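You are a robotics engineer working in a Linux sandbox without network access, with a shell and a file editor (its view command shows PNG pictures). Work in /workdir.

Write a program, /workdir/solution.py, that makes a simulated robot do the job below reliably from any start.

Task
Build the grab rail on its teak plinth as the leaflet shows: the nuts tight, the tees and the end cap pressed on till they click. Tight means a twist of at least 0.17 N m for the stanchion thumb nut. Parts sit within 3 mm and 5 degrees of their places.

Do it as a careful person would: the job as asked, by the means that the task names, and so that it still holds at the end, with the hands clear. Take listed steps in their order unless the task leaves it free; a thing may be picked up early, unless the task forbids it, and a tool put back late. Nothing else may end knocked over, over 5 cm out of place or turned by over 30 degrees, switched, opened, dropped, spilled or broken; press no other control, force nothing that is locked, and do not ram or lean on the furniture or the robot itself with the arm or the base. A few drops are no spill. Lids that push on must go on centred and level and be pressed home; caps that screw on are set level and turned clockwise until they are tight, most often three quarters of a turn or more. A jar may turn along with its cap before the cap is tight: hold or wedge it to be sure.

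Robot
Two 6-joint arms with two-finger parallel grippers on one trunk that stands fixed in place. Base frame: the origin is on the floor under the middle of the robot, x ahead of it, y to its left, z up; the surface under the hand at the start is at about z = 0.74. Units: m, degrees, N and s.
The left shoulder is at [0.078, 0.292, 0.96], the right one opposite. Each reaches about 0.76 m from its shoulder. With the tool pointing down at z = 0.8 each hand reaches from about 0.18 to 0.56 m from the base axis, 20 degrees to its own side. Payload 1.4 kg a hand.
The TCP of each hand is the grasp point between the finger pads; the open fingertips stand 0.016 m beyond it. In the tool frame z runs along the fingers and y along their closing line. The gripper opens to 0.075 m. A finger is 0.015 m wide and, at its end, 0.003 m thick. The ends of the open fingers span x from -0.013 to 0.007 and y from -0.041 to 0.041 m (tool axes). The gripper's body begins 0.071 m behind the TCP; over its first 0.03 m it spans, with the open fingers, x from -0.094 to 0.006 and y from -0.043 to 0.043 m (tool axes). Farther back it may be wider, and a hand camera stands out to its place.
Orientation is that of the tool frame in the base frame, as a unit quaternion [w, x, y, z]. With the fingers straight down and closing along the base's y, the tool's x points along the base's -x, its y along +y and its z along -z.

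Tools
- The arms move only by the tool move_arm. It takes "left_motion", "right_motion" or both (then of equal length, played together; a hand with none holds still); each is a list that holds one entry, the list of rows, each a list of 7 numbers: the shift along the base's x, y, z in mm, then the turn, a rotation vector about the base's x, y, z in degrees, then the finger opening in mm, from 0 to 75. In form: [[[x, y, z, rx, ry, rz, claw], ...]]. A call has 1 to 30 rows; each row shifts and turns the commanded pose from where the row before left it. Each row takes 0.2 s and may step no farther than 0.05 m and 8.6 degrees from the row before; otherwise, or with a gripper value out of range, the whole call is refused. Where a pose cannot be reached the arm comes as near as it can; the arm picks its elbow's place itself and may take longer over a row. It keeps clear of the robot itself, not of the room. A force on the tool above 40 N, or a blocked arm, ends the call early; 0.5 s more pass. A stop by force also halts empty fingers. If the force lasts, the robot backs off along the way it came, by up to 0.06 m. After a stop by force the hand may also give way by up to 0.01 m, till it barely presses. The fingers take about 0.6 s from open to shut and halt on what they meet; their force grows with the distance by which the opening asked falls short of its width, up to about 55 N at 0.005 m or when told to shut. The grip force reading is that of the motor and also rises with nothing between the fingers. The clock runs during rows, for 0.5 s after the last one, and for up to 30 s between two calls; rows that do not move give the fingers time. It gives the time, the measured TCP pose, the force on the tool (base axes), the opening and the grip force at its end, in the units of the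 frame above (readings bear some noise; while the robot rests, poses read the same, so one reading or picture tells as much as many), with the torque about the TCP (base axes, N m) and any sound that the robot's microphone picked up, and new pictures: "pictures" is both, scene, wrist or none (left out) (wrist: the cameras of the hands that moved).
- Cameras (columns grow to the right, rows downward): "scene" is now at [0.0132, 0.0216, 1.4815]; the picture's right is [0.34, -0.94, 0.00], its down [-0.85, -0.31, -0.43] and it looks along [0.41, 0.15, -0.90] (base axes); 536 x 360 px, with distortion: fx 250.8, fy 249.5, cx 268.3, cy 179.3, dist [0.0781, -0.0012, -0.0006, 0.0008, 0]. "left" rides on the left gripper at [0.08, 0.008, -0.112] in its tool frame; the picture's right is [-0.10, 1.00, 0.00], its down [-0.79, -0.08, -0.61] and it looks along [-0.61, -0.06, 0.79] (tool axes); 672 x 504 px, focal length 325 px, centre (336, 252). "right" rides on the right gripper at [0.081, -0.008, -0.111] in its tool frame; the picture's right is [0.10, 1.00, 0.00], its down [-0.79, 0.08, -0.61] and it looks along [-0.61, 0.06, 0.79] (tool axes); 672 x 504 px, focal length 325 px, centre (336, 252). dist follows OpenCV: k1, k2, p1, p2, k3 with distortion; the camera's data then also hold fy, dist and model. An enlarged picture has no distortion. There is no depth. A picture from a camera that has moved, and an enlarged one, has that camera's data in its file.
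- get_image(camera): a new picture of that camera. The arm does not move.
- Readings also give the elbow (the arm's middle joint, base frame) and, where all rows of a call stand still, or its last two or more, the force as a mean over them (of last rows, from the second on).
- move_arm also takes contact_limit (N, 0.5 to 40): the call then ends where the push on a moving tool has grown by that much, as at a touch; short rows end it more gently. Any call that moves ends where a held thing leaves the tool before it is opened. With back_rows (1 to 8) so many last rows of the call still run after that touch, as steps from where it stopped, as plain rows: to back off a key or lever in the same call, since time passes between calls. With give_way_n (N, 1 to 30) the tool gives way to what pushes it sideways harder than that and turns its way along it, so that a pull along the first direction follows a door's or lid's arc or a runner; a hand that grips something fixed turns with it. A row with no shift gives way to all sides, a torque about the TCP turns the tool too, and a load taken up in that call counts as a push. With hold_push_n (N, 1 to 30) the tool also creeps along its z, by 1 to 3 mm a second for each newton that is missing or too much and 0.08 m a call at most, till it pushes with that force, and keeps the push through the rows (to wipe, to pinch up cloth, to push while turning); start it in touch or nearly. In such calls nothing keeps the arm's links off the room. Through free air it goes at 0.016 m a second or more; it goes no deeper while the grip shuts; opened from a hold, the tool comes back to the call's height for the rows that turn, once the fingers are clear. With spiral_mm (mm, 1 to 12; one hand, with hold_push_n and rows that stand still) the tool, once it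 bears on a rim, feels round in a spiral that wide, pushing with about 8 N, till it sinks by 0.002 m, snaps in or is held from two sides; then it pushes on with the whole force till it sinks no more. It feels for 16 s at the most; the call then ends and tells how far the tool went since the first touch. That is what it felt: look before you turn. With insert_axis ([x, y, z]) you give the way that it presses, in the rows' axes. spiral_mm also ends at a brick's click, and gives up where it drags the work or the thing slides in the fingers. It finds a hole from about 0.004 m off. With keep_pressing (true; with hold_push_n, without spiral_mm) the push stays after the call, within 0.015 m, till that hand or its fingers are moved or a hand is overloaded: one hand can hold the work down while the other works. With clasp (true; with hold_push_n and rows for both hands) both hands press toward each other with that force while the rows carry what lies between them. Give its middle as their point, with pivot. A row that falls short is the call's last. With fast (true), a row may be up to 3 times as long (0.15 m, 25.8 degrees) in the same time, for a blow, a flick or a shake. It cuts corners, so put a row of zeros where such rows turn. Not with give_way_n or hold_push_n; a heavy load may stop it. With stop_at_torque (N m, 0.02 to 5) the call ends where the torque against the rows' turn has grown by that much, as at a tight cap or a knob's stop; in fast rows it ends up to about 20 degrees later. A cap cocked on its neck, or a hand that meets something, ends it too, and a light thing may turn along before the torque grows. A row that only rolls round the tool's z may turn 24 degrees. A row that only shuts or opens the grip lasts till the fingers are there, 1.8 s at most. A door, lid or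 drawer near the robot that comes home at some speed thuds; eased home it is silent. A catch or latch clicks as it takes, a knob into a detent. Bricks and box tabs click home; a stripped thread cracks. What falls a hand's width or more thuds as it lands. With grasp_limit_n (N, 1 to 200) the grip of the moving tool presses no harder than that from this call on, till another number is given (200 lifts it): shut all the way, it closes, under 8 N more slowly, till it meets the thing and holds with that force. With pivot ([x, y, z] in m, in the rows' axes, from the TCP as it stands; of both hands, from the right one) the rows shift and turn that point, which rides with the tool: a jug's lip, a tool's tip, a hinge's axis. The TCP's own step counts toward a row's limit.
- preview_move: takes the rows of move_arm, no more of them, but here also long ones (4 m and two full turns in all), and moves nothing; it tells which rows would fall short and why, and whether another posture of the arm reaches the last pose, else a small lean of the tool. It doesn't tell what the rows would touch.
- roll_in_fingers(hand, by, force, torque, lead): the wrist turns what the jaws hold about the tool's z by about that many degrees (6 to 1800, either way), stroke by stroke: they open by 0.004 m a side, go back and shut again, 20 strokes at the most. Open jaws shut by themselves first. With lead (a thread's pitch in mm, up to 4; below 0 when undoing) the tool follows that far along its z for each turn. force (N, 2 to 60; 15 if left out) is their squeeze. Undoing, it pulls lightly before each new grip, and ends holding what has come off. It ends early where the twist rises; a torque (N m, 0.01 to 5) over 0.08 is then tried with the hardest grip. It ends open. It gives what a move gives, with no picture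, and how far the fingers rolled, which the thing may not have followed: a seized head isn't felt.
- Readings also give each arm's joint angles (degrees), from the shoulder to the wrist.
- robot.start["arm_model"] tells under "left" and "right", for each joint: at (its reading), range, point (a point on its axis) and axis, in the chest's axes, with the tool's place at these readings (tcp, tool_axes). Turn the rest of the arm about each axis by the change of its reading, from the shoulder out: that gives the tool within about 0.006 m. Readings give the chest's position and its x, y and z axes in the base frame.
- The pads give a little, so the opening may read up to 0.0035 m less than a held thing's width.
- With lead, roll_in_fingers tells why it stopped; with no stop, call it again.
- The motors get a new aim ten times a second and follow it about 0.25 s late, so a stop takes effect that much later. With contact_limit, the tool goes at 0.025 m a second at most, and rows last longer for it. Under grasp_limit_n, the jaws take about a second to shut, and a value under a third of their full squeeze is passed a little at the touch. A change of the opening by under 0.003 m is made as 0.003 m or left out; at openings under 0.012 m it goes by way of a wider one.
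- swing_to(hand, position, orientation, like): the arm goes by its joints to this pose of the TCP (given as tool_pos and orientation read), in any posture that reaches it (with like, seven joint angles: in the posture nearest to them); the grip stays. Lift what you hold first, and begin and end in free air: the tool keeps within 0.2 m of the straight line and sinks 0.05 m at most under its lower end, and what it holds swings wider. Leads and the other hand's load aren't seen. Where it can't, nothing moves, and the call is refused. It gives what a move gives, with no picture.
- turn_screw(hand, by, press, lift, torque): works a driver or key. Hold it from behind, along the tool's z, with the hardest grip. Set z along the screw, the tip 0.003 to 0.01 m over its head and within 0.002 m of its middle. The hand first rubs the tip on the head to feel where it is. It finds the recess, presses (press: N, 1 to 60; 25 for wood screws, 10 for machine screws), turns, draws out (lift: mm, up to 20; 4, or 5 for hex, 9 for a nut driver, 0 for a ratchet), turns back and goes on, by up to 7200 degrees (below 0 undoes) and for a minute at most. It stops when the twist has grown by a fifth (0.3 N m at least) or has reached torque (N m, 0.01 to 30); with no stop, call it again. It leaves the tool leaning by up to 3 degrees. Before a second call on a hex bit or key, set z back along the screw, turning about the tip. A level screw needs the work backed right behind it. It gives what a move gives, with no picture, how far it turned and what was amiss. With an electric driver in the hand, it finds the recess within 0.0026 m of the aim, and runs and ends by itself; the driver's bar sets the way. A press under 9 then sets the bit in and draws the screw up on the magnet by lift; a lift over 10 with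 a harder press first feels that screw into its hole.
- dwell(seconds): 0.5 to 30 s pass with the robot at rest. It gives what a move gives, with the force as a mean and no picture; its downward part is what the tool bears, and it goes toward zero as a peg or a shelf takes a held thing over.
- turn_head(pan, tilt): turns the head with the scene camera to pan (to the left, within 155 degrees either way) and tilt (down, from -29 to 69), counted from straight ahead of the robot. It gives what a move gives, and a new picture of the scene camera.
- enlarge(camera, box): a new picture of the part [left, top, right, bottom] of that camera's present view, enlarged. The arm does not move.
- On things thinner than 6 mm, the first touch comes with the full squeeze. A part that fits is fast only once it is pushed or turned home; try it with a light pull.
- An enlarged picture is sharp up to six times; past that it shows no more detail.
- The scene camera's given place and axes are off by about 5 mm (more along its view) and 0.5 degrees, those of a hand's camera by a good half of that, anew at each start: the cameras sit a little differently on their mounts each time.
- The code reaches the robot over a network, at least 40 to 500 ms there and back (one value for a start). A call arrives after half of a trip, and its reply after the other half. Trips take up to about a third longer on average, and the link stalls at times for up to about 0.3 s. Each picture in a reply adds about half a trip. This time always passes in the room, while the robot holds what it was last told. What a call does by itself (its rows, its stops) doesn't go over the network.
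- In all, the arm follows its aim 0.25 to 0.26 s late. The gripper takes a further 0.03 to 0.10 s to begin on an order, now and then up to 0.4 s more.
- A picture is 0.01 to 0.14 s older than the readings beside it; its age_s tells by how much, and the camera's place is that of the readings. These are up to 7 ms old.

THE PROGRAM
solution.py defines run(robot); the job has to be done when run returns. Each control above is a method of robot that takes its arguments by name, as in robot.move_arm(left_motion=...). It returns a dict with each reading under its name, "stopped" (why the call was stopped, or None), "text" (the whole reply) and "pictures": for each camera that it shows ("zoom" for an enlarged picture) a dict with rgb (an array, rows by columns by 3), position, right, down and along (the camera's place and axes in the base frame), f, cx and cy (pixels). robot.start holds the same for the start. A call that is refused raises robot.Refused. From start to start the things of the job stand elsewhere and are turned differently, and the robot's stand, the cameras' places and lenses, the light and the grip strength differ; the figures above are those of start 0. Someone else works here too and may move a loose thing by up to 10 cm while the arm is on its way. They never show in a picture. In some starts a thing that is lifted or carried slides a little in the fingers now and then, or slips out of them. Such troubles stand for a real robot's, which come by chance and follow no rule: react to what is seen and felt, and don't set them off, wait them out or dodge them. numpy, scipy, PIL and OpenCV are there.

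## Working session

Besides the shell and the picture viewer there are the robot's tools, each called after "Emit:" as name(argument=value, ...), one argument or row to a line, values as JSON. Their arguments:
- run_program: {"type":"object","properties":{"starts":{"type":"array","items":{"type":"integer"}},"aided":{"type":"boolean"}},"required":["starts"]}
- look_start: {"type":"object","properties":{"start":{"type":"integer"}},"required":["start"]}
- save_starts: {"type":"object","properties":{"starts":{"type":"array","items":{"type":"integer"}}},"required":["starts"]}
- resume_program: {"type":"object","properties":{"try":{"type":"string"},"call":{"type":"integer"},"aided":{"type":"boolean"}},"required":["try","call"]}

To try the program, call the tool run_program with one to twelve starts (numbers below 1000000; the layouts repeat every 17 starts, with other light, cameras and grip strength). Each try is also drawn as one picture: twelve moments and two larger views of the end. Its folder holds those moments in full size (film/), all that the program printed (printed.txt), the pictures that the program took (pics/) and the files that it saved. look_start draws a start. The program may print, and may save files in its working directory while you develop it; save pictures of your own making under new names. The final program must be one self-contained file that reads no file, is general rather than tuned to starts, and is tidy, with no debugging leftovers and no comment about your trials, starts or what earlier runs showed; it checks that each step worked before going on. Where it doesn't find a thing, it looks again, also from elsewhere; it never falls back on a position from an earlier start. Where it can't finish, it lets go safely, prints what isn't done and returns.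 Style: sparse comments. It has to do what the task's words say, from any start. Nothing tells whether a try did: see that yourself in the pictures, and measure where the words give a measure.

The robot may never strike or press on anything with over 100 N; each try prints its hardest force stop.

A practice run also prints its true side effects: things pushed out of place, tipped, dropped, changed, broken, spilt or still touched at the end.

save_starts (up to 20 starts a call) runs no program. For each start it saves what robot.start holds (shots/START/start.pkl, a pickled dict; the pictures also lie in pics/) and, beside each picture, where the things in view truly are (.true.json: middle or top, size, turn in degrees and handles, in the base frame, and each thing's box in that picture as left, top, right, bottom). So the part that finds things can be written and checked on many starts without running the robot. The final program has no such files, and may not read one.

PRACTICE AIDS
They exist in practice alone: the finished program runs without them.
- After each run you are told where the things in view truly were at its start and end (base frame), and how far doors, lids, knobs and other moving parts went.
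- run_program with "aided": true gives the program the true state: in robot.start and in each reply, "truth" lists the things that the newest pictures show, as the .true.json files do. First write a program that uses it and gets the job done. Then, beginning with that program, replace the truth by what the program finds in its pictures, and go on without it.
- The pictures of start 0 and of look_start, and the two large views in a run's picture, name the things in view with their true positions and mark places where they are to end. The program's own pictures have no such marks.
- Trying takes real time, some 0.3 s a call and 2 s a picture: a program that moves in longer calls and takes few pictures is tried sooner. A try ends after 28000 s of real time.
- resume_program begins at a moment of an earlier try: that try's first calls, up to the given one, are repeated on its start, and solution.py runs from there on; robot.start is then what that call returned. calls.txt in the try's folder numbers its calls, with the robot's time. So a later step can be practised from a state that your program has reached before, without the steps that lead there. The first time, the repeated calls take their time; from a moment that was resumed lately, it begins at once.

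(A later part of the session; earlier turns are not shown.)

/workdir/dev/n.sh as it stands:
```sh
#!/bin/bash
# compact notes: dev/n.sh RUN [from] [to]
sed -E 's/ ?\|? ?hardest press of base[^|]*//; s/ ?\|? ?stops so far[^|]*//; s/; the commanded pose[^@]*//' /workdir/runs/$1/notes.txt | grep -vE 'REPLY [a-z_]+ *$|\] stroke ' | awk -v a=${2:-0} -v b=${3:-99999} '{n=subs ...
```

```bash
cd /workdir && cat src/h_work.py src/m_run.py
```

```text
# ---------------------------------------------------------------- fetching and placing

class Work(Hands):
    def survey(self):
        """Looks over the table with both arms folded away; if things are missing, again with the hands held otherwise."""
        world = self.world
        for fold, pan in ((0, 0), (-45, 8)):
            for arm in self.arms:
                self.park(arm, fold)
            found = Survey(*scene_views(self.robot, pan, TILES), world)
            note('survey', [(thing.name, *(thing.middle / MM).round().astype(int).tolist()) for thing in found.things if thing.seat is None], found.corner / MM)
            plinth, mounted, self.plinth_from_head = found.things[0], world.mounted(), found.things[0].middle
            for thing in found.things:
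                thing.pose = shift(*world.skew) @ thing.pose
            if not world.things or norm((plinth.middle - world.plinth.middle)[:2]) > 14 * MM:
                self.sight.calibrator.forget_place(plinth.pose, 6 if world.things else 3, 1)
            else:
                plinth = world.plinth
            world.things = ([plinth] + mounted + [arm.load for arm in self.arms if arm.load]
                            + [thing for thing in found.things[1:] if thing.seat is None])
            world.corner, world.clutter = found.corner + world.skew[:2], found.clutter
            if all(len(world.all(name)) == looks[0] for name, looks in LOOKS.items()):
                break

    def attempt(self, step, *what, tries=6):
        """Does a step; after trouble, frees the hands, looks round and does it anew."""
        for done in range(tries):
            self.retrying = done > 0
            try:
                if done:
                    self.recover()
                return step(*what)
            except Exception as trouble:
                note_trouble(self, step, trouble)
                self.world.upset = True
                if done == tries - 1:
                    raise

    def recover(self):
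        free = [arm for arm in self.arms if not arm.busy]
        for arm in free:
            if not arm.in_step:
                self.regain_step(arm)
            if not self.holds(arm):
                arm.load = None
                self.set_claw(arm, min(75, max(arm.claw, arm.width + 10)))
            with contextlib.suppress(Failed):
                if arm.tool()[2, 3] < TABLE + 0.17:
                    self.rise(arm, 42 * MM, arm.way_out) if arm.load else self.withdraw(arm)
            arm.way_out = EZ
        # The tube is too long to be folded away with an arm.
        if not self.right.busy and not any(arm.load and arm.load.name == 'tube' for arm in free):
            self.survey()
        for arm in free:
            if arm.load:
                self.put_away(arm)

    def spots(self, thing, toward):
        """Free places, on the table or the plinth, at which a thing may be put down: (pose, cost)."""
        world, reach = self.world, thing.shape.radius
        grid = [(x, y, TABLE) for x in np.arange(0.27, 0.6, 0.025) for y in world.corner[1] - np.arange(0.04, 0.8, 0.025)
                if min(x - world.corner[0], world.corner[1] - y) > reach + 15 * MM]
        points = np.vstack([grid, apply(world.plinth.pose, box((-20, 0, 20), (-20, 0, 20), (PLINTH_TOP,)))])
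        free = np.full(len(points), np.inf)
        for shape, T, _ in world.obstacles(self.left, [thing], alone=True):
            for height in (4 * MM, 20 * MM):
                distance = np.min([solid.distance(apply(inv(T), points + height * EZ)) for solid in shape.solids[:1 if shape is PLINTH else None]], 0)
                free = np.minimum(free, np.where((points[:, 2] > TABLE) & (shape is PLINTH), np.inf, distance))
        way = np.linalg.norm(points - thing.middle, axis=1) + np.linalg.norm(points - toward, axis=1)
        edge = np.minimum(points[:, 0] - world.corner[0], world.corner[1] - points[:, 1])
        cost = way / 0.2 + 0.04 / np.maximum(free - reach, MM) + (0.09 / edge) ** 2
        chosen = []
        for k in np.argsort(cost):
            if free[k] > reach + 12 * MM and all(norm(points[k] - points[i]) > 45 * MM for i in chosen):
                chosen.append(k)
        return [(points[k], cost[k]) for k in chosen[:16]]

    def put_down_places(self, thing, spots, rests, tipped=False):
        """Places (pose, cost) at these spots; a thing that is set down a little tipped rights itself."""
        places, tips = [], [(FLAT, 0)] + [(turn(axis, side * 12), 2.0) for axis in (EX, EY) for side in SIDES] * tipped
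        for (point, cost), (rest, period), (tip, more) in itertools.product(spots, rests, tips):
            angles = range(0, 360, 20 if period or tipped else 60)
            places += [(T, cost + more) for T in laid(thing.shape, shift(z=-lowest(thing.shape, tip @ rest)) @ tip @ rest, point, angles)]
        return places

    def plan(self, thing, final, toward):
        """The next move toward the one that final(pose, choosy) gives, and whether it is that one itself."""
        start, rests, spots = self.within_reach(thing), thing.kind.rests, functools.cache(lambda: self.spots(thing, toward))

        def relay(start, rest, accept=None):
            for first in range(0, len(spots()), 4):
                places = self.put_down_places(thing, spots()[first:first + 4], [rest], rest is not resting(thing.kind, start))
                if move := self.moves(thing, start, places, self.arms, choosy, level=True, accept=accept):
                    return move

        def handy(T):
            return relay(T, rests[-1], lambda T: final(T, choosy))

        now = resting(thing.kind, start)
        between = rests[1] if now is rests[0] and len(rests) > 2 else now
        for choosy in (True, False):
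            if move := final(start, choosy):
                return move, True
            if move := handy(start) or relay(start, between, handy) or between is not now and relay(start, now, lambda T: relay(T, between)):
                return move, False
        raise Failed(f'no way to take the {thing.name} to its place')

    def fetch(self, thing, final, toward, take=True):
        """Takes a thing into the hand as final asks, or only readies it: it is put elsewhere where one grasp will not do."""
        for _ in range(7):
            for _ in range(3):
                move, direct = self.plan(thing, final, toward)
                if direct and not take:
                    return move
                if self.approach(move.arm, thing, move.grasp):
                    break
            self.pick(move.arm, thing, move.grasp)
            if direct:
                return move
            self.put_down(move.arm, move.place)
        raise Failed(f'the {thing.name} could not be taken up as it has to be')

    def put_down(self, arm, place):
        thing = arm.load
        self.travel(arm, arm.solve(shift(z=22 * MM) @ place @ inv(thing.grip)))
        self.check_load(arm)
        T = place @ inv(thing.grip)
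        self.run_up(arm, shift(z=6 * MM) @ T, -EZ)
        self.advance(arm, shift(z=-2 * MM) @ T, 2)
        self.release(arm)
        thing.pose = settled(thing.kind, pose((*thing.pose[:2, 3], place[2, 3]), place[:3, :3]))
        self.withdraw(arm)

    def put_away(self, arm):
        """Lays down what a hand holds, in whatever way it may sit in the fingers."""
        thing = arm.load
        self.sight.held(arm, self.look_at(arm, thing))
        obstacles = self.world.obstacles(arm)
        places = self.put_down_places(thing, self.spots(thing, thing.middle), thing.kind.rests, True) + [(thing.origin, 6)]
        if thing.name in ('tube', 'grip'):
            x, _, z = inv(thing.grip)[:3, 2]
            places += [(T @ turn(EY, -heading((-z, -x))), cost) for T, cost in places]
        tools = np.array([T @ inv(thing.grip) for T, _ in places])
        q = arm.solve(np.stack([shift(z=4 * MM) @ tools, shift(z=25 * MM) @ tools], 1))
        for k in np.argsort([cost for _, cost in places] + 6 * tools[:, 2, 2] + 20 / np.maximum(arm.room(q).min(-1), 1)):
            if arm.room(q[k]).min() > 3 and self.world.clearance(arm, q[k], arm.width + 10, obstacles).min() > 2 * MM:
                self.travel(arm, q[k, 1])
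                try:
                    self.play({arm: arm.lead(self.lines({arm: shift(z=-6 * MM) @ tools[k]}, 3)[arm])}, contact_limit=6)
                except Stopped:
                    pass
                self.release(arm)
                self.regain_step(arm)
                self.withdraw(arm)
                return self.survey()
        raise Failed(f'no place to lay the {thing.name} down')

    def withdraw(self, arm, distance=40 * MM):
        """Draws a hand back along its fingers, or more upward and ahead where the robot's body is in the way."""
        back = -arm.tool()[:3, 2]
        ways = [way / norm(way) for way in (back, back + EZ, EZ, EZ + EX / 2, EZ + EX)]
        room = self.world.from_body(arm, arm.solve(np.array([shift(*distance * way) @ arm.tool() for way in ways])))
        self.rise(arm, distance, ways[np.argmax(np.minimum(room, 8 * MM))])

    def bring(self, name, seats, way, distance, leans, arms=None, take=True):
        """Fetches the handiest loose thing of a sort and holds it some way (mm) off one of the seats; gives the arm and that seat.

        leans: how far the tool may lean there, by choice and at need."""
        world = self.world
        loose = [thing for thing in world.all(name) if thing.seat is None]
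        if not loose:
            raise Missing(f'no {name} is to be seen')
        side, goal = np.sign(seats[0][1, 3]), (world.plinth.pose @ seats[0])[:3, 3]
        thing = max(loose, key=lambda thing: side * thing.middle[1] + (norm(thing.middle - goal) < 50 * MM))

        def final(start, choosy):
            places = [(world.plinth.pose @ seat, 0) for seat in seats]
            return self.moves(thing, start, places, arms or self.arms, choosy, world.plinth.pose[:3, :3] @ way * distance * MM, leans[not choosy])

        move = self.fetch(thing, final, goal, take)
        seat = min(seats, key=lambda T: norm(gap(world.plinth.pose @ T, move.place)))
        if take:
            self.travel(move.arm, move.arm.solve(self.tool_for(move.arm, seat, way * distance)))
            move.arm.way_out = world.plinth.pose[:3, :3] @ way
        return move.arm, seat

    def enter(self, arm, seat, way, drop, depth, points):
        """Brings the held thing onto what it meets that far (mm) from its seat, and makes sure that it has gone on by depth."""
        self.heard = ''
        self.measure(arm)
        for _ in range(5):
            self.line_up(arm, seat, way, drop + 4, points)
            self.advance(arm, self.tool_for(arm, seat, way * (drop - depth - 2)), 2.5)
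            self.measure(arm, load=False)
            note('ENTRY', arm.load.name, drop, '%.1f' % self.height_over(arm, seat, way), arm.force)
            if self.height_over(arm, seat, way) < drop - 0.7 * depth:
                return
            self.wiggle(arm, self.tool_for(arm, seat, way * (drop - depth)), way, 4.5 * MM)
            self.sight.calibrator.loosen(2, 1)
            self.measure(arm, load=False)
            note('WIGGLE', '%.1f' % self.height_over(arm, seat, way), arm.force)
            if self.height_over(arm, seat, way) < drop - 0.5 * depth:
                return
            self.rise(arm, 14 * MM, way)
            self.measure(arm)
        raise Failed(f'the {arm.load.name} does not go on')

    def clicked(self):
        return 'snap' in self.heard or 'click' in self.heard

    def press(self, pushes):
        """Pushes each hand, where it stands at a pose, with a growing share of a force (N) till something clicks."""
        last = {arm: arm.aim for arm in pushes}
        try:
            for share in np.linspace(0.25, 1, 7):
                self.play({arm: np.linspace(arm.aim, self.strain(arm, T, share * force), 5)[[1, 2, 3, 4, 4]] for arm, (T, force) in pushes.items()})
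                note('press', '%.2f' % share, [(arm.force, gap(T, arm.tool()) / UNITS) for arm, (T, _) in pushes.items()], self.heard)
                if self.clicked():
                    break
        finally:
            self.play({arm: np.linspace(arm.aim, last[arm], 8)[1:] for arm in pushes})

    def press_home(self, arm, seat, way, force, backing=()):
        """Presses the held thing on against a way. It is let go whatever happens, for it may sit fast."""
        name = arm.load.name
        try:
            self.advance(arm, self.tool_for(arm, seat, way * 4), 2.5)
            self.press(dict([(arm, (self.tool_for(arm, seat, way * 2), self.world.plinth.pose[:3, :3] @ way * -force)), *backing]))
        finally:
            self.let_go(arm, seat)
        if not self.clicked():
            raise Failed(f'the {name} does not click')

    def is_home(self, name, seat):
        return self.clicked() and any(thing.name == name and norm(gap(thing.seat, seat)[:3]) < MM for thing in self.world.mounted())

    def let_go(self, arm, seat):
        thing = arm.load
        self.release(arm)
        thing.seat = seat
        self.sight.calibrator.loosen(2, 1)
        self.withdraw(arm)

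    def leave(self, arm, seat, heights=(0,)):
        """Lets go of a thing at its seat, draws back and measures how it sits."""
        thing = arm.load
        self.let_go(arm, seat)
        for _ in range(3):
            T = self.seated(arm, thing, heights)
            note('LEFT', thing.name, T is not None and gap(seat, T) / UNITS)
            if T is not None:
                return thing
            self.rise(arm, 20 * MM)
        thing.seat = None
        raise Missing(f'the {thing.name} is not at its place')

    def adopt(self, name, seat, heights=(0,), way=EZ):
        """After trouble, looks whether a thing has got to its seat all the same; gives that thing, or None."""
        world, arm = self.world, self.left if seat[1, 3] > 0 else self.right
        if not self.retrying:
            return None
        thing, arm.claw = Thing(name, world.plinth.pose @ seat), 75
        if not self.overlook(arm, thing.middle):
            return None
        near = [other for other in world.all(name) if norm(other.middle - thing.middle) < 25 * MM]
        world.things, thing.seat = [other for other in world.things if other not in near], seat
        T = self.seated(arm, thing, heights, way)
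        note('ADOPT', name, T is not None and gap(seat, T) / UNITS)
        if T is None:
            world.things += [other for other in near if other.seat is None]
            return None
        thing.seat = shift(*way * (gap(seat, T)[:3] @ way) * (len(heights) > 1)) @ seat
        world.things.append(thing)
        world.settle()
        return thing


# ---------------------------------------------------------------- the whole job

class Job(Rail):
    def steps(self):
        sides = {1: 'left', -1: 'right'}
        return ([('finding the parts', self.begin), ('making room', self.make_room)]
                + [(f'the {sides[side]} {name}', self.lay, name, side) for name in ('pad', 'stanchion') for side in SIDES]
                + [(f'nut {k + 1}', self.fasten, stud) for k, stud in enumerate(box((50, -50), (100, -100), (0,))[[0, 2, 1, 3]])]
                + [(f'the {sides[side]} tee', self.set_tee, side) for side in SIDES]
                + [('the grip and the tube', self.thread_tube), ('the end cap', self.set_cap), ('centring the grip', self.finish)])

    def begin(self):
        self.survey()
        for arm in self.arms:
            self.calibrate(arm)
        self.world.skew = (self.world.plinth.middle - self.plinth_from_head) * (1, 1, 0)
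        self.survey()

    def give_up(self):
        """Lays down what the hands hold and takes them away."""
        for step, *what in [(self.free_grip,)] * self.right.busy + [(self.recover,)] * 2 + [(self.park, arm) for arm in self.arms]:
            try:
                step(*what)
            except Exception as trouble:
                print('While letting go:', trouble)

    def build(self, first=0):
        steps = self.steps()
        for k, (name, *step) in enumerate(steps[first:], first):
            try:
                self.attempt(*step)
            except Exception as trouble:
                print(f'Stopped at {name}: {trouble}. Not done:', ', '.join(step[0] for step in steps[k:]))
                return self.give_up()
            checkpoint(self, k + 1)
        print('The grab rail is built.')


def run(robot):
    job = Job(robot)
    job.wake()
    job.build()
```

```bash
cd /workdir && cat src/j_job.py
```

```text
# ---------------------------------------------------------------- the steps of the leaflet

STUDS = box((50, -50), (0,), (0,))
NUT_START = 41.0


def turns(seat, axis, angles):
    return [seat @ turn(axis, angle) for angle in angles]


class Stanchions(Work):
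    def make_room(self):
        """Slides the plinth away from the robot if the hands could not turn the near nuts."""
        world = self.world
        T = world.plinth.pose
        if apply(T, box((-50,), (-100, 100), (0,)))[:, 0].min() > 0.238:
            return
        rest = world.one('rest')
        farthest = apply(rest.pose, REST.points)[:, 0].min() - PLINTH.high[0] + 40 * MM
        goal = pose((min(0.308, farthest), T[1, 3], TABLE))
        self.drag([goal, shift(-11 * MM) @ goal])
        self.survey()

    def drag(self, goals):
        """Takes the plinth by its far studs and slides it through these poses."""
        world, grips = self.world, {}
        for arm, side in zip(self.arms, SIDES):
            obstacles = world.obstacles(arm, [world.plinth])
            options = []
            for yaw, pitch in itertools.product(range(-30, 46, 15), (-10, 0, 10)):
                grip = shift(50 * MM, side * 100 * MM, 36 * MM) @ turn(EZ, -side * yaw) @ pointing(EY, pitch) @ shift(0, 0, -8 * MM)
                q = arm.solve(np.array([shift(z=z) @ T @ grip for T in (world.plinth.pose, *goals) for z in (0, 40 * MM)]))
                if arm.room(q).min() > 3:
                    room = world.clearance(arm, q[:2], 30, obstacles, most=15 * MM).min() / MM
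                    options.append((room + min(arm.room(q).min(), 12) - abs(pitch) / 4 - abs(yaw) / 10, grip))
            if not options:
                raise Failed('the plinth is out of reach')
            grips[arm] = max(options, key=lambda option: option[0])[1]
            arm.claw = 30
            self.travel(arm, arm.solve(shift(z=40 * MM) @ world.plinth.pose @ grips[arm]))
            self.measure(arm)
            self.run_up(arm, shift(z=22 * MM) @ world.plinth.pose @ grips[arm], -EZ)
            self.advance(arm, world.plinth.pose @ grips[arm])
        for arm in self.arms:
            self.set_claw(arm, 0)
        note('studs', [arm.width for arm in self.arms])
        if min(arm.width for arm in self.arms) < 2:
            raise Missing('the fingers missed a stud')
        for goal in goals:
            lag = np.zeros((2, 3))
            for _ in range(6):
                paths = self.lines({arm: shift(*more) @ goal @ grips[arm] for arm, more in zip(self.arms, lag)}, 4)
                self.play({arm: arm.lead(path) for arm, path in paths.items()})
                studs = np.array([arm.tool()[:3, 3] - (goal @ grips[arm])[:3, 3] for arm in self.arms]) * (1, 1, 0)
                note('drag', studs.ravel() / MM, [arm.force for arm in self.arms])
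                if np.abs(studs[:, 0]).max() < 2.5 * MM:
                    break
                lag = np.clip(lag - np.clip(studs, -14 * MM, 14 * MM) * (1, 0, 0), -45 * MM, 45 * MM)
        self.play({arm: arm.q[None] for arm in self.arms})
        world.plinth.pose = goals[-1]
        self.sight.calibrator.forget_place(goals[-1], 8, 3)
        for arm in self.arms:
            self.set_claw(arm, 30)
            self.rise(arm, 45 * MM)
            self.measure(arm)

    def lay(self, name, side):
        """Puts a pad or a stanchion over a pair of studs."""
        height = PLINTH_TOP if name == 'pad' else PAD_TOP
        drop, seat = STUD_TOP - height, shift(0, side * 100 * MM, height * MM)
        if self.adopt(name, seat):
            return
        arm, seat = self.bring(name, turns(seat, EZ, (0, 180)), EZ, drop + 20, (21, 31))
        self.enter(arm, seat, EZ, drop, 6, STUDS)
        self.advance(arm, self.tool_for(arm, seat, (0, 0, -2)), 3)
        self.leave(arm, seat)

    def set_nut(self, seat):
        drop = STUD_TOP - NUT_START
        arm, seat = self.bring('nut', turns(seat, EZ, range(0, 360, 20)), EZ, drop + 20, (26, 31))
        self.enter(arm, seat, EZ, drop, 5, np.zeros((1, 3)))
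        return self.leave(arm, seat, (0, 3))

    def fasten(self, stud):
        seat = shift(*stud[:2], NUT_START * MM)
        nut = self.adopt('nut', seat, (0, 3, -3, -6)) or self.set_nut(seat)
        try:
            self.screw(nut)
        except Exception:
            self.world.things.remove(nut)
            raise

    def set_tee(self, side):
        drop, seat = POST_TOP + 35 - RAIL_HEIGHT, shift(0, side * 100 * MM, RAIL_HEIGHT * MM)
        if self.is_home('tee', seat):
            return
        if tee := self.adopt('tee', seat, (0, 4, 8, 12, 16)):
            if (tee.seat - seat)[2, 3] < 1.2 * MM:
                tee.seat = seat
                return
            arm = self.pinch_seated(tee, self.arms, -EZ, 17)
        else:
            arm, seat = self.bring('tee', turns(seat, EZ, (0, 180)), EZ, drop + 20, (12, 17))
            self.enter(arm, seat, EZ, drop, 6, box((0,), (-20, 20), (-35,)))
        self.press_home(arm, seat, EZ, 46 if tee else 38)

    def nut_tool(self, nut, yaw, pitch):
        """The tool pose that pinches a nut on its stud, with the fingertips clear of the plate."""
        T = shift(*nut.seat[:3, 3]) @ shift(z=9 * MM) @ turn(EZ, yaw) @ pointing(EY, pitch) @ shift(MM, 0, -10 * MM)
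        T[2, 3] += nut.seat[2, 3] + (6 - pitch / 10) * MM - apply(T, FINGERTIPS)[:, 2].min()
        return self.world.plinth.pose @ T

    def stroke_window(self, nut):
        """The arm, its pitch and the first and last heading of the longest handy stroke."""
        yaws, options = np.arange(-180, 181, 3), []
        seat, nut.seat = nut.seat, shift(*nut.seat[:2, 3], PLATE_TOP * MM)
        for arm, pitch in itertools.product(self.arms, (-10, 0, 10, 20, 30)):
            tools = np.array([self.nut_tool(nut, yaw, pitch) for yaw in yaws])
            q = arm.solve(tools)
            good = (arm.room(q) > 3.5) & (arm.room(arm.solve(shift(z=32 * MM) @ tools)) > 1)
            if good.any():
                obstacles = self.world.obstacles(arm, [nut], alone=True)
                good[good] = self.world.clearance(arm, q[good], 31, obstacles, most=8 * MM) > 2 * MM
            for first, last in np.flatnonzero(np.diff(np.r_[0, good, 0])).reshape(-1, 2) - (0, 1):
                while last - first > 46:
                    first, last = (first + 1, last) if abs(q[first, 5]) > abs(q[last, 5]) else (first, last - 1)
                span = yaws[last] - yaws[first]
                stretch = max(0, 30 - arm.room(q[first:last + 1] * (1, 1, 1, 1, 1, 0)).min()) / 100
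                options.append((span * (1 - abs(pitch) / 80 - stretch), span, arm, pitch, yaws[last], yaws[first]))
        nut.seat = seat
        options = [option for option in options if option[1] > 24]
        if not options:
            raise Failed('no room to turn a nut')
        return max(options, key=lambda option: option[0])[2:]

    def screw(self, nut):
        """Runs a nut down its stud, stroke by stroke, till its twist rises."""
        arm, pitch, first, last = self.stroke_window(nut)
        note('window', arm.name, pitch, first, last)
        self.park(self.other(arm))
        arm.claw = 36
        self.travel(arm, arm.solve(shift(z=25 * MM) @ self.nut_tool(nut, first, pitch)))
        self.measure(arm)
        self.run_up(arm, shift(z=14 * MM) @ self.nut_tool(nut, first, pitch), -EZ)
        self.advance(arm, self.nut_tool(nut, first, pitch))
        trim, stops, turned_by = np.zeros(3), 0, (NUT_START - nut.seat[2, 3] / MM) * 360
        for stroke in itertools.count():
            yaws = np.linspace(first, last, math.ceil((first - last) / (13 if turned_by < 1900 else 7)) + 1)
            path = arm.solve(np.array([shift(*trim) @ self.nut_tool(nut, yaw, pitch) for yaw in yaws]))
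            try:
                self.play({arm: np.c_[np.vstack([arm.aim, arm.lead(path[1:])]), [0] * len(yaws)]}, fast=True,
                          grasp_limit_n=40 if turned_by < 2700 else 200, stop_at_torque=0.3)
                stops = 0
            except Stopped as stop:
                if 'torque' not in str(stop):
                    raise
                stops += 1
            if abs(arm.width - 24) > 4:
                raise Missing('the fingers did not close on the nut')
            yaw = heading((inv(self.world.plinth.pose) @ arm.tool())[:3, 1]) - 90
            turned_by += wrap(first - yaw - 90) + 90
            nut.seat = shift(*nut.seat[:2, 3], max(PLATE_TOP, NUT_START - turned_by / 360) * MM)
            note('stroke', stroke, '%.0f' % turned_by, 'tq %.2f' % arm.torque[2], 'w %.1f' % arm.width, stops, nut_truth(nut))
            if stops:
                self.set_claw(arm, 32)
                self.regain_step(arm)
                path = np.vstack([path[yaws > first - wrap(first - yaw - 90) - 91], arm.middle()])
            if stops >= (1 if turned_by > 1700 else 3) or turned_by > 3600:
                break
            self.play({arm: np.c_[np.vstack([arm.aim, arm.lead(path[-2::-1])]), [32] * len(path)]}, fast=True)
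            trim += 0.4 * gap(arm.tool(), self.nut_tool(nut, first, pitch))[:3]
            if stroke % 6 == 5:
                self.sight.plinth(arm, self.look(arm))
        self.set_claw(arm, 36)
        self.withdraw(arm)
        T = self.seated(arm, nut, (0, 3, 6))
        note('nut seat', T is not None and T[:3, 3] / MM)
        if not stops or T is None or T[2, 3] > (PLATE_TOP + 3.5) * MM:
            raise Failed('a nut is not tight')
```

```bash
cd /workdir && cat src/k_rail.py
```

```text
# The tube's place is given by the y (mm) of its head's shoulder on the plinth.
TUBE_LENGTH, TUBE_HOME, CAP_HOME, CAP_DEPTH = 260, 120, -123, 17
TUBE_AT_TEE, TUBE_IN_GRIP, TUBE_BEARS_GRIP, TUBE_AT_LAST_TEE, TUBE_THROUGH = (y + TUBE_LENGTH for y in (120, 60, -45, -80, -100))
GRIP_ENDS = box((0,), (-76, 76), (0,))
GRIP_SEARCH = [(0, 0), (0, 3.5), (0, -3.5), (3.5, 2), (-3.5, 2), (3.5, -2), (-3.5, -2), (0, 7), (0, -7)]


def on_rail(y):
    return shift(0, y * MM, RAIL_HEIGHT * MM)


class Rail(Stanchions):
    def tube_place(self):
        self.world.settle()
        return (inv(self.world.plinth.pose) @ self.world.one('tube').pose)[1, 3] / MM

    def in_line(self, arm, y):
        """The seat, in line with the tees and at that place, that is nearest to how a hand holds the tube or the grip."""
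        R = (inv(self.world.plinth.pose) @ arm.tool() @ arm.load.grip)[:3, :3]
        return on_rail(y) @ pose(R=rot(np.cross(R[:, 1], EY) * np.sign(R[1, 1])) @ R)

    def tube_tool(self, y):
        """The pose of the left tool that holds the tube in the tees at that place."""
        return moved(self.tool_for(self.left, self.in_line(self.left, y)), self.left.drift)

    def face_tee(self, slant):
        """Turns the right hand's camera on the left tee, looking about so many degrees from above."""
        world, eye, views = self.world, self.right, []
        for swing, pitch, y, distance in itertools.product(range(0, 81, 20), range(-30, 41, 10), (130, 90), (0.19, 0.23, 0.27)):
            R = turn(EZ, swing) @ pointing(EY, pitch)
            sight = R[:3, :3] @ eye.mount[:3, :3] @ (0, -0.35, 0.94)
            cost = abs(math.degrees(math.atan2(sight[0], -sight[2])) - slant) / 10 + 3 * abs(sight[1]) + 15 * distance + (130 - y) / 50
            views.append((cost, (world.plinth.pose @ on_rail(y))[:3, 3], pose(R=world.plinth.pose[:3, :3]) @ R, 0.37, distance))
        eye.claw, obstacles = 75, world.obstacles(eye)
        ahead = world.arm_shapes(self.left, self.left.solve(self.tube_tool(TUBE_AT_TEE + 10)), self.left.width)
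        if not (self.take_view(eye, views, obstacles + ahead) or self.take_view(eye, views, obstacles)):
            raise Failed('no place from which to watch the tube')

    def watch_tube(self, arm):
        self.check_load(arm)
        view = self.look(self.right)
        if not self.sight.plinth(self.right, view, learn=False):
            raise Missing('the plinth is not where it was')
        close = self.look(self.right, (self.world.plinth.pose @ on_rail(140))[:3, 3], 58 * MM)
        close.pose = view.pose
        if not self.sight.watched(arm, close):
            raise Missing('the tube is not in the fingers as it should be')

    def start_tube(self):
        """Puts the tube's tip into the left tee, while the right hand watches."""
        arm, seat = self.bring('tube', turns(on_rail(TUBE_AT_TEE), EY, range(-40, 41, 10)), EY, 28, (35, 42), [self.left])
        arm.drift = np.zeros(6)
        for _ in range(4):
            for slant in (55, 0, 55):
                self.face_tee(slant)
                self.watch_tube(arm)
            self.line_up(arm, seat, EY, 14, box((0,), (-TUBE_LENGTH, 40 - TUBE_LENGTH), (0,)), self.watch_tube)
            self.park(self.right)
            self.shove(TUBE_AT_TEE + 2)
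            if self.shove(TUBE_AT_TEE - 13) > TUBE_AT_TEE - 7:
                self.wiggle(arm, self.tube_tool(TUBE_AT_TEE - 4), EY, 5 * MM)
            if self.shove(TUBE_AT_TEE - 18) < TUBE_AT_TEE - 9:
                return self.shove(TUBE_AT_TEE - 28)
            self.glide(arm, self.tube_tool(TUBE_AT_TEE + 22), 5)
        raise Failed('the tube does not go into the left tee')

    def shove(self, y):
        """Pushes the tube on toward that place; gives the place that it got to."""
        self.advance(self.left, self.tube_tool(y))
        note('shove', '%.0f %.1f' % (y, self.tube_place()), gap(self.tube_tool(y), self.left.tool()) / UNITS, self.left.force, self.right.force)
        return self.tube_place()

    def bring_grip(self, take=True):
        seats = [seat for end in turns(on_rail(0), EZ, (0, 180)) for seat in turns(end, EY, range(-40, 41, 10))]
        return self.bring('grip', seats, EZ, 55, (33, 50), [self.right], take)

    def hold_grip(self):
        """Holds the leather grip between the tees."""
        arm, seat = self.bring_grip()
        self.measure(arm)
        self.line_up(arm, seat, EZ, 37, GRIP_ENDS, within=1.5 * MM)
        self.advance(arm, self.tool_for(arm, seat, (0, 0, 6)))
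        self.measure(arm)
        self.steady_grip(0, 0)

    def grip_error(self, offset=(0, 0, 0)):
        """How far (mm) the ends of the grip in the right hand are from their places, shifted by an offset."""
        arm = self.right
        self.measure(arm)
        error = (apply(inv(self.world.plinth.pose) @ arm.load.pose, GRIP_ENDS) - apply(self.in_line(arm, 0), GRIP_ENDS)) / MM - offset
        note('grip', offset, error.ravel(), arm.force)
        return np.abs(error).max()

    def steady_grip(self, x, z):
        """Holds the grip so many mm off the line of the tees, with the joints eased so that they do not creep on."""
        arm, seat = self.right, self.in_line(self.right, 0)
        for attempt in range(5):
            self.run_up(arm, self.tool_for(arm, seat, (x, 0, z)), -EZ, True)
            self.play({arm: arm.q[None]})
            if self.grip_error((x, 0, z)) < 1 + attempt ** 2 / 5:
                return
        raise Failed('the grip does not go between the tees')

    def enter_grip(self):
        """Pushes the tube's tip into the grip; where it meets the rim, the grip is held a little elsewhere."""
        for x, z in GRIP_SEARCH[1:] + GRIP_SEARCH[:1]:
            if self.feed(TUBE_IN_GRIP, tries=1):
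                if self.grip_error() < 11:
                    return
                self.shove(TUBE_AT_TEE - 28)
            else:
                self.shove(self.tube_place() + 10)
            self.steady_grip(x, z)
        raise Failed('the tube does not go into the grip')

    def stroke_end(self, tool, width, start):
        """How far the tube can be pushed from a place by a tool that has that pose in the tube's frame."""
        arm, world, tube = self.left, self.world, self.world.all('tube')
        places = np.r_[np.arange(start, TUBE_HOME, -8), TUBE_HOME]
        q = arm.solve(np.array([world.plinth.pose @ on_rail(y) @ tool for y in places]))
        good = arm.room(q) > 3
        for rows, alone in ((places > TUBE_THROUGH - 10, False), (places <= TUBE_THROUGH - 10, True)):
            if (rows & good).any():
                good[rows & good] = world.clearance(arm, q[rows & good], width, world.obstacles(arm, tube, alone), most=8 * MM) > 2.5 * MM
        return places[max(0, np.argmin(np.r_[good, False]) - 1)]

    def retake_tube(self):
        """Pinches the tube, which lies in the tees, where it can be pushed farthest; by its head if that gets it home."""
        arm, world, tube = self.left, self.world, self.world.one('tube')
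        place, obstacles, options = self.tube_place(), world.obstacles(arm, [tube]), []
        for (y, width), side, pitch, roll in itertools.product(((9, 29), (12, 29), (-22, 22), (-45, 22), (-70, 22)), SIDES,
                                                               range(-45, 46, 15), range(-30, 31, 15)):
            tool = shift(y=y * MM) @ turn(EY, roll) @ turn(EZ, side * 90) @ pointing(EY, pitch) @ shift(MM, 0, (-3 if y < 10 else -8) * MM)
            options.append(Grasp(tool, width, abs(pitch) / 30 + abs(roll) / 20 + (9 - y) / 5 * (y < 9) + (y > 9)))
        best, farthest = None, place - 15 if place > TUBE_HOME + 15 else math.inf
        for grasp in sorted(options, key=lambda grasp: grasp.cost):
            T = world.plinth.pose @ on_rail(place) @ grasp.tool
            q = arm.solve(np.array([T, drawn_back(T, 45 * MM)]))
            if arm.room(q).min() > 4 and world.clearance(arm, q, grasp.opening, obstacles, most=8 * MM).min() > 3 * MM:
                end = self.stroke_end(grasp.tool, grasp.width, place)
                if end < farthest - 10 or end == TUBE_HOME:
                    best, farthest = grasp, end
                if end == TUBE_HOME:
                    break
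        if not best:
            raise Failed('no way to push the tube on')
        note('retake', best.tool[:3, 3] / MM, best.tool[:3, 2], best.tool[:3, 0], farthest)
        arm.claw = best.opening
        self.travel(arm, arm.solve(drawn_back(world.plinth.pose @ on_rail(place) @ best.tool, 45 * MM)))
        self.sight.plinth(arm, self.look(arm))
        if not self.sight.in_tees(self.look(arm, tube.pose[:3, 3], 50 * MM), tube):
            raise Missing('the tube is not where it was')
        T = tube.pose @ best.tool
        self.run_up(arm, drawn_back(T, 25 * MM), T[:3, 2])
        self.run_up(arm, drawn_back(T, 25 * MM), T[:3, 2], again=True)
        self.advance(arm, T)
        self.close_on(arm, tube, best)
        arm.lag, arm.drift, arm.busy = np.zeros(6), np.zeros(6), True
        self.balance_tube()
        if place > TUBE_AT_LAST_TEE:
            self.shove(self.shove(self.tube_place()))
        return farthest

    def leave_tube(self):
        """Lets go of the tube. While most of it is outside, it tips in the left tee; once home, it is pushed to the last."""
        tube, place = self.left.load, self.tube_place()
        self.shove(place if place > TUBE_HOME + 4 else TUBE_HOME - 9)
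        self.release(self.left)
        self.left.busy = False
        tube.seat = on_rail(100) @ turn(EX, -np.interp(place, (235, 275, 320), (0, 1.5, 4.5))) @ shift(y=(place - 100) * MM)
        self.withdraw(self.left)

    def balance_tube(self):
        """Has the left hand bear so much that the tube does not tip in the left tee."""
        arm, place = self.left, self.tube_place()
        moment = arm.load.kind.weight * (place - 212) - 45 * (self.right.load is None)
        arm.weight = moment / (place + inv(arm.load.grip)[1, 3] / MM - 100) if place > TUBE_AT_LAST_TEE - 10 else 0.0
        arm.weight_at = np.zeros(3)

    def give_way(self, y):
        """Moves the line of the push to where the tees have drawn the hand, for a tube that is held askew jams."""
        arm, aim, way = self.left, self.tube_tool(y), self.world.plinth.pose[:3, 1]
        J = arm.jacobian(arm.q, aim[:3, 3])
        error, bend = gap(aim, arm.tool()), J @ (J[:3].T @ way / STIFFNESS)
        error -= bend * (error[:3] @ way) / (bend[:3] @ way)
        most = np.array([6, 0, 6, 2, 0, 2]) * UNITS
        arm.drift = np.clip(arm.drift + 0.7 * error, -most, most)

    def free_grip(self):
        if self.right.load:
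            self.right.busy = False
            self.let_go(self.right, on_rail(0))
            self.park(self.right)

    def feed(self, goal, tries=7):
        """Pushes the tube on in short steps, waggling it where it snags; False if it does not get there."""
        snags, aim = [], self.tube_place()
        while (place := self.tube_place()) > goal + 3:
            hard = aim < place - 9
            aim = max(aim - 11, place - 18, goal - max(0, place - aim))
            self.balance_tube()
            reached = self.shove(aim)
            if reached < TUBE_IN_GRIP + 4 and abs(reached - TUBE_AT_LAST_TEE) > 9:
                self.give_way(aim)
            if hard and reached > place - 2:
                snags, aim = [snag for snag in snags if snag < place + 12] + [place], place - 4
                if len(snags) == tries:
                    return False
                self.shove(place + 2)
                if place < TUBE_BEARS_GRIP:
                    self.free_grip()
                    self.balance_tube()
                if self.right.load and len(snags) % 2:
                    self.wiggle(self.right, self.tool_for(self.right, self.in_line(self.right, 0)), EY, 3 * MM)
                else:
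                    tee = self.world.plinth.pose @ on_rail(100)
                    self.wiggle(self.left, self.tube_tool(place), tee[:3, 1], (2.5 + 0.6 * len(snags)) * DEG, tee[:3, 3], 2.5 + len(snags) / 2)
        return True

    def thread_tube(self):
        """Pushes the tube through the left tee, the grip and the right tee, till its head is home."""
        left, right = self.arms
        if self.world.one('tube').seat is None:
            self.bring_grip(take=False)
            self.start_tube()
            left.busy = True
            try:
                self.attempt(self.hold_grip, tries=3)
                self.enter_grip()
            except Exception:
                left.busy = False
                if self.holds(left):
                    self.regain_step(left)
                    self.glide(left, self.tube_tool(TUBE_AT_TEE + 5), 5)
                raise
            right.busy = True
        while True:
            if left.load:
                tool = inv(self.world.plinth.pose @ on_rail(self.tube_place())) @ self.tube_tool(self.tube_place())
                end = self.stroke_end(tool, left.width, self.tube_place())
            else:
                end = self.retake_tube()
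            through = self.feed(max(end, TUBE_THROUGH))
            if through and end <= TUBE_THROUGH:
                self.free_grip()
                through = self.feed(max(end, TUBE_HOME + 8))
            if not through:
                raise Failed('the tube does not go through')
            if end == TUBE_HOME:
                return self.seat_tube()
            self.leave_tube()

    def seat_tube(self):
        """Pushes on till the head stops at the left tee, and takes that for its place."""
        for y in (TUBE_HOME - 4, TUBE_HOME - 14):
            self.shove(y)
        error = self.tube_place() - TUBE_HOME
        if abs(error) > 8:
            raise Failed('the tube does not go home')
        self.left.load.grip = self.left.load.grip @ shift(y=-error * MM)
        self.shove(TUBE_HOME - 4)

    def back_tube(self):
        """Has the left hand hold the tube's head against the left tee."""
        if not self.left.load:
            self.park(self.right)
            self.retake_tube()
            self.seat_tube()

    def set_cap(self):
        """Presses the cap on while the left hand backs the tube's head."""
        arm, seat = self.right, on_rail(CAP_HOME) @ turn(EX, 90)
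        bring = functools.partial(self.bring, 'cap', turns(seat, EZ, range(0, 360, 10)), -EY, CAP_DEPTH + 20, (62, 62), [arm])
        if self.is_home('cap', seat):
            return
        cap = self.adopt('cap', seat, (0, 4, 8, 12), -EY)
        if not cap and not self.left.load:
            bring(take=False)
        self.back_tube()
        if cap:
            self.pinch_seated(cap, [arm], EY)
        else:
            seat = bring()[1]
            self.enter(arm, seat, -EY, CAP_DEPTH, 6, np.zeros((1, 3)))
        force = 48 if cap else 42
        self.press_home(arm, seat, -EY, force, [(self.left, (self.tube_tool(TUBE_HOME), -(force + 2) * self.world.plinth.pose[:3, 1]))])

    def inspect(self):
        """A close view of the rail from the head, placed by the plinth."""
        self.park(self.right)
        region = apply(self.world.plinth.pose, box((-80, 80), (-160, 160), (0, 130)))
        view = scene_views(self.robot, 5, [region])[1][0]
        if not self.sight.plinth(None, view, learn=False):
            raise Missing('the plinth is not where it was')
        return view

    def centre_grip(self):
        """Slides the grip along the tube to the middle between the tees."""
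        arm = self.right
        self.back_tube()
        for tries in range(6):
            offset = self.sight.grip_offset(self.inspect())
            if offset is None:
                raise Missing('the grip is not to be seen between the tees')
            if abs(offset) < 0.7 + 0.15 * tries:
                return
            self.pinch_seated(self.world.one('grip'), [arm], -np.sign(offset) * EY)
            way = -np.sign(offset) * self.world.plinth.pose[:3, 1]
            goal = shift(*(abs(offset) * MM * way)) @ arm.tool()
            try:
                for _ in range(4):
                    self.advance(arm, goal, 1)
                    note('nudge', gap(arm.tool(), goal)[:3] / MM, arm.force)
                    if gap(arm.tool(), goal)[:3] @ way < 0.4 * MM:
                        break
            finally:
                self.let_go(arm, on_rail(0))
        raise Failed('the grip does not stay in the middle')

    def finish(self):
        """Centres the grip, takes both hands away and looks at the result."""
        self.centre_grip()
        self.leave_tube()
        self.park(self.left)
        view, tube = self.inspect(), self.world.one('tube')
        tube.seat = on_rail(TUBE_HOME)
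        offset, cap = self.sight.grip_offset(view), self.sight.seated(view, self.world.one('cap'), box((0,), (0, 3, -3), (0,)) / MM)
        note('RESULT', offset, cap is not None and cap[:3, 3] / MM)
        if offset is None or abs(offset) > 1.6:
            raise Failed('the grip has slid off the middle')
        if cap is None or not -4.5 < cap[1, 3] / MM - CAP_HOME < 2:
            raise Failed('the tube and its cap are not home')

    def recover(self):
        left = self.left
        if left.busy and not self.holds(left):
            self.world.one('tube').seat = on_rail(self.tube_place()) if self.tube_place() < TUBE_IN_GRIP + 8 else None
            left.busy = False
        if left.busy and self.tube_place() < TUBE_IN_GRIP + 8:
            if not left.in_step:
                self.regain_step(left)
            self.leave_tube()
        super().recover()
```

Emit:
resume_program(
  try="068_start215",
  call=851,
  aided=true,
)

```text
start 215: the program ran to its end; ended at 1540 s after 22 calls; force stops 0; side effects: none; picture: runs/073_start215/film.png
truly, at the start (base frame, m): teak plinth middle [0.217, 0.118, 0.763], turned -87.0 degrees; stanchion pad middle [0.224, 0.321, 0.744], turned -95.0 degrees; rail stanchion middle [0.231, 0.411, 0.773], turned -93.0 degrees; stanchion pad middle [0.208, -0.088, 0.744], turned -91.0 degrees; rail stanchion middle [0.225, -0.175, 0.773], turned 71.0 degrees; leather grip middle [0.416, 0.163, 0.769], turned -172.0 degrees; grab rail tube middle [0.358, 0.163, 0.764], turned -172.0 degrees; tee fitting middle [0.41, 0.43, 0.755], turned 44.0 degrees; tee fitting middle [0.392, -0.048, 0.765], turned -93.0 degrees; stanchion thumb nut middle [0.482, 0.41, 0.747], turned -22.0 degrees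; stanchion thumb nut middle [0.442, 0.314, 0.747], turned 79.0 degrees; stanchion thumb nut middle [0.443, -0.139, 0.747], turned -167.0 degrees; stanchion thumb nut middle [0.334, -0.142, 0.747], turned -82.0 degrees; rail end cap middle [0.447, -0.025, 0.753], turned 141.0 degrees; tube rest middle [0.388, 0.159, 0.755], turned -82.0 degrees; blue vinyl bolster middle [0.275, -0.318, 0.759], turned 0.0 degrees
truly, at the end (base frame, m): teak plinth middle [0.286, 0.116, 0.763], turned -88.0 degrees; stanchion pad middle [0.282, 0.216, 0.767], turned -89.0 degrees; rail stanchion middle [0.282, 0.215, 0.804], turned -88.0 degrees; stanchion pad middle [0.289, 0.016, 0.767], turned -88.0 degrees; rail stanchion middle [0.289, 0.016, 0.804], turned 92.0 degrees; leather grip middle [0.285, 0.116, 0.85], turned -176.0 degrees; grab rail tube middle [0.285, 0.119, 0.851], turned -177.0 degrees; tee fitting middle [0.282, 0.215, 0.842], turned 92.0 degrees; tee fitting middle [0.288, 0.016, 0.843], turned -88.0 degrees; stanchion thumb nut middle [0.332, 0.218, 0.782], turned -70.0 degrees; stanchion thumb nut middle [0.232, 0.214, 0.782], turned 68.0 degrees; stanchion thumb nut middle [0.339, 0.018, 0.782], turned -157.0 degrees; stanchion thumb nut middle [0.239, 0.015, 0.782], turned -56.0 degrees; rail end cap middle [0.29, -0.02, 0.852], turned 1.0 degrees; white vinyl pleat middle [0.36, -0.318, 0.756], turned 0.0 degrees; blue vinyl bolster middle [0.275, -0.318, 0.759], turned 0.0 degrees
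The grab rail is built.
```

```bash
cd /workdir && ls runs | tail -3 && W=200 dev/n.sh 073_start215 | tail -30
```

```text
071_start213
072_start209
073_start215
[854 1503s] grip ends [-79.8  72. ] 0.36 0.02
[861 1520s] nudge [-0.2  1.2  0.9] [-2.3 -3.6 -0.3]
[862 1521s] nudge [ 0.  -0.4  0.3] [-3.  -4.3  0.2]
[867 1528s] grip ends [-75.   76.2] 0.36 0.02
[868 1531s] shove 111 120.2 [ 2.   9.  -1.8  2.4  0.1  0. ] [-0.4  4.9 -0.9] [0.  0.6 2.6]
[873 1540s] grip ends [-75.2  76.2] 0.36 0.03
[873 1540s] RESULT 0.5 [  -0.2 -123.4  112. ]
[873 1540s] CHECKPOINT 15 873
[873 1540s] END [('teak plinth', [0.286, 0.116, 0.763], -88.0), ('stanchion pad', [0.282, 0.216, 0.767], -89.0), ('rail stanchion', [0.282, 0.215, 0.804], -88.0), ('stanchion pad', [0.289, 0.016, 0.76
```

Emit:
resume_program(
  try="068_start208",
  call=795,
  aided=true,
)

```text
start 208: the program ran to its end; ended at 1535 s after 21 calls; force stops 0; side effects: none; picture: runs/074_start208/film.png
truly, at the start (base frame, m): teak plinth middle [0.239, 0.114, 0.763], turned -100.0 degrees; stanchion pad middle [0.245, 0.312, 0.744], turned -84.0 degrees; rail stanchion middle [0.272, 0.411, 0.773], turned -117.0 degrees; stanchion pad middle [0.24, -0.085, 0.744], turned -93.0 degrees; rail stanchion middle [0.211, -0.161, 0.773], turned -78.0 degrees; leather grip middle [0.455, 0.143, 0.769], turned 178.0 degrees; grab rail tube middle [0.398, 0.153, 0.764], turned 178.0 degrees; tee fitting middle [0.527, 0.395, 0.755], turned -28.0 degrees; tee fitting middle [0.365, -0.103, 0.755], turned -113.0 degrees; stanchion thumb nut middle [0.452, 0.284, 0.747], turned -62.0 degrees; stanchion thumb nut middle [0.397, 0.345, 0.747], turned -97.0 degrees; stanchion thumb nut middle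 [0.471, -0.064, 0.747], turned 178.0 degrees; stanchion thumb nut middle [0.436, -0.181, 0.747], turned -26.0 degrees; rail end cap middle [0.486, -0.157, 0.753], turned 82.0 degrees; tube rest middle [0.427, 0.144, 0.755], turned -92.0 degrees; blue vinyl bolster middle [0.275, -0.318, 0.759], turned 0.0 degrees
truly, at the end (base frame, m): teak plinth middle [0.297, 0.112, 0.763], turned -88.0 degrees; stanchion pad middle [0.292, 0.211, 0.767], turned -88.0 degrees; rail stanchion middle [0.293, 0.211, 0.804], turned -88.0 degrees; stanchion pad middle [0.301, 0.012, 0.767], turned -87.0 degrees; rail stanchion middle [0.3, 0.012, 0.804], turned -87.0 degrees; leather grip middle [0.297, 0.112, 0.85], turned 2.0 degrees; grab rail tube middle [0.296, 0.114, 0.851], turned -178.0 degrees; tee fitting middle [0.292, 0.211, 0.842], turned 92.0 degrees; tee fitting middle [0.3, 0.012, 0.842], turned 92.0 degrees; stanchion thumb nut middle [0.243, 0.209, 0.782], turned 147.0 degrees; stanchion thumb nut middle [0.343, 0.214, 0.782], turned -126.0 degrees; stanchion thumb nut middle [0.251, 0.01, 0.782], turned 148.0 degrees; stanchion thumb nut middle [0.351, 0.014, 0.782], turned -14.0 degrees; rail end cap middle [0.302, -0.025, 0.851], turned -178.0 degrees; white vinyl pleat middle [0.36, -0.318, 0.756], turned 0.0 degrees; blue vinyl bolster middle [0.275, -0.318, 0.759], turned 0.0 degrees
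The grab rail is built.
```

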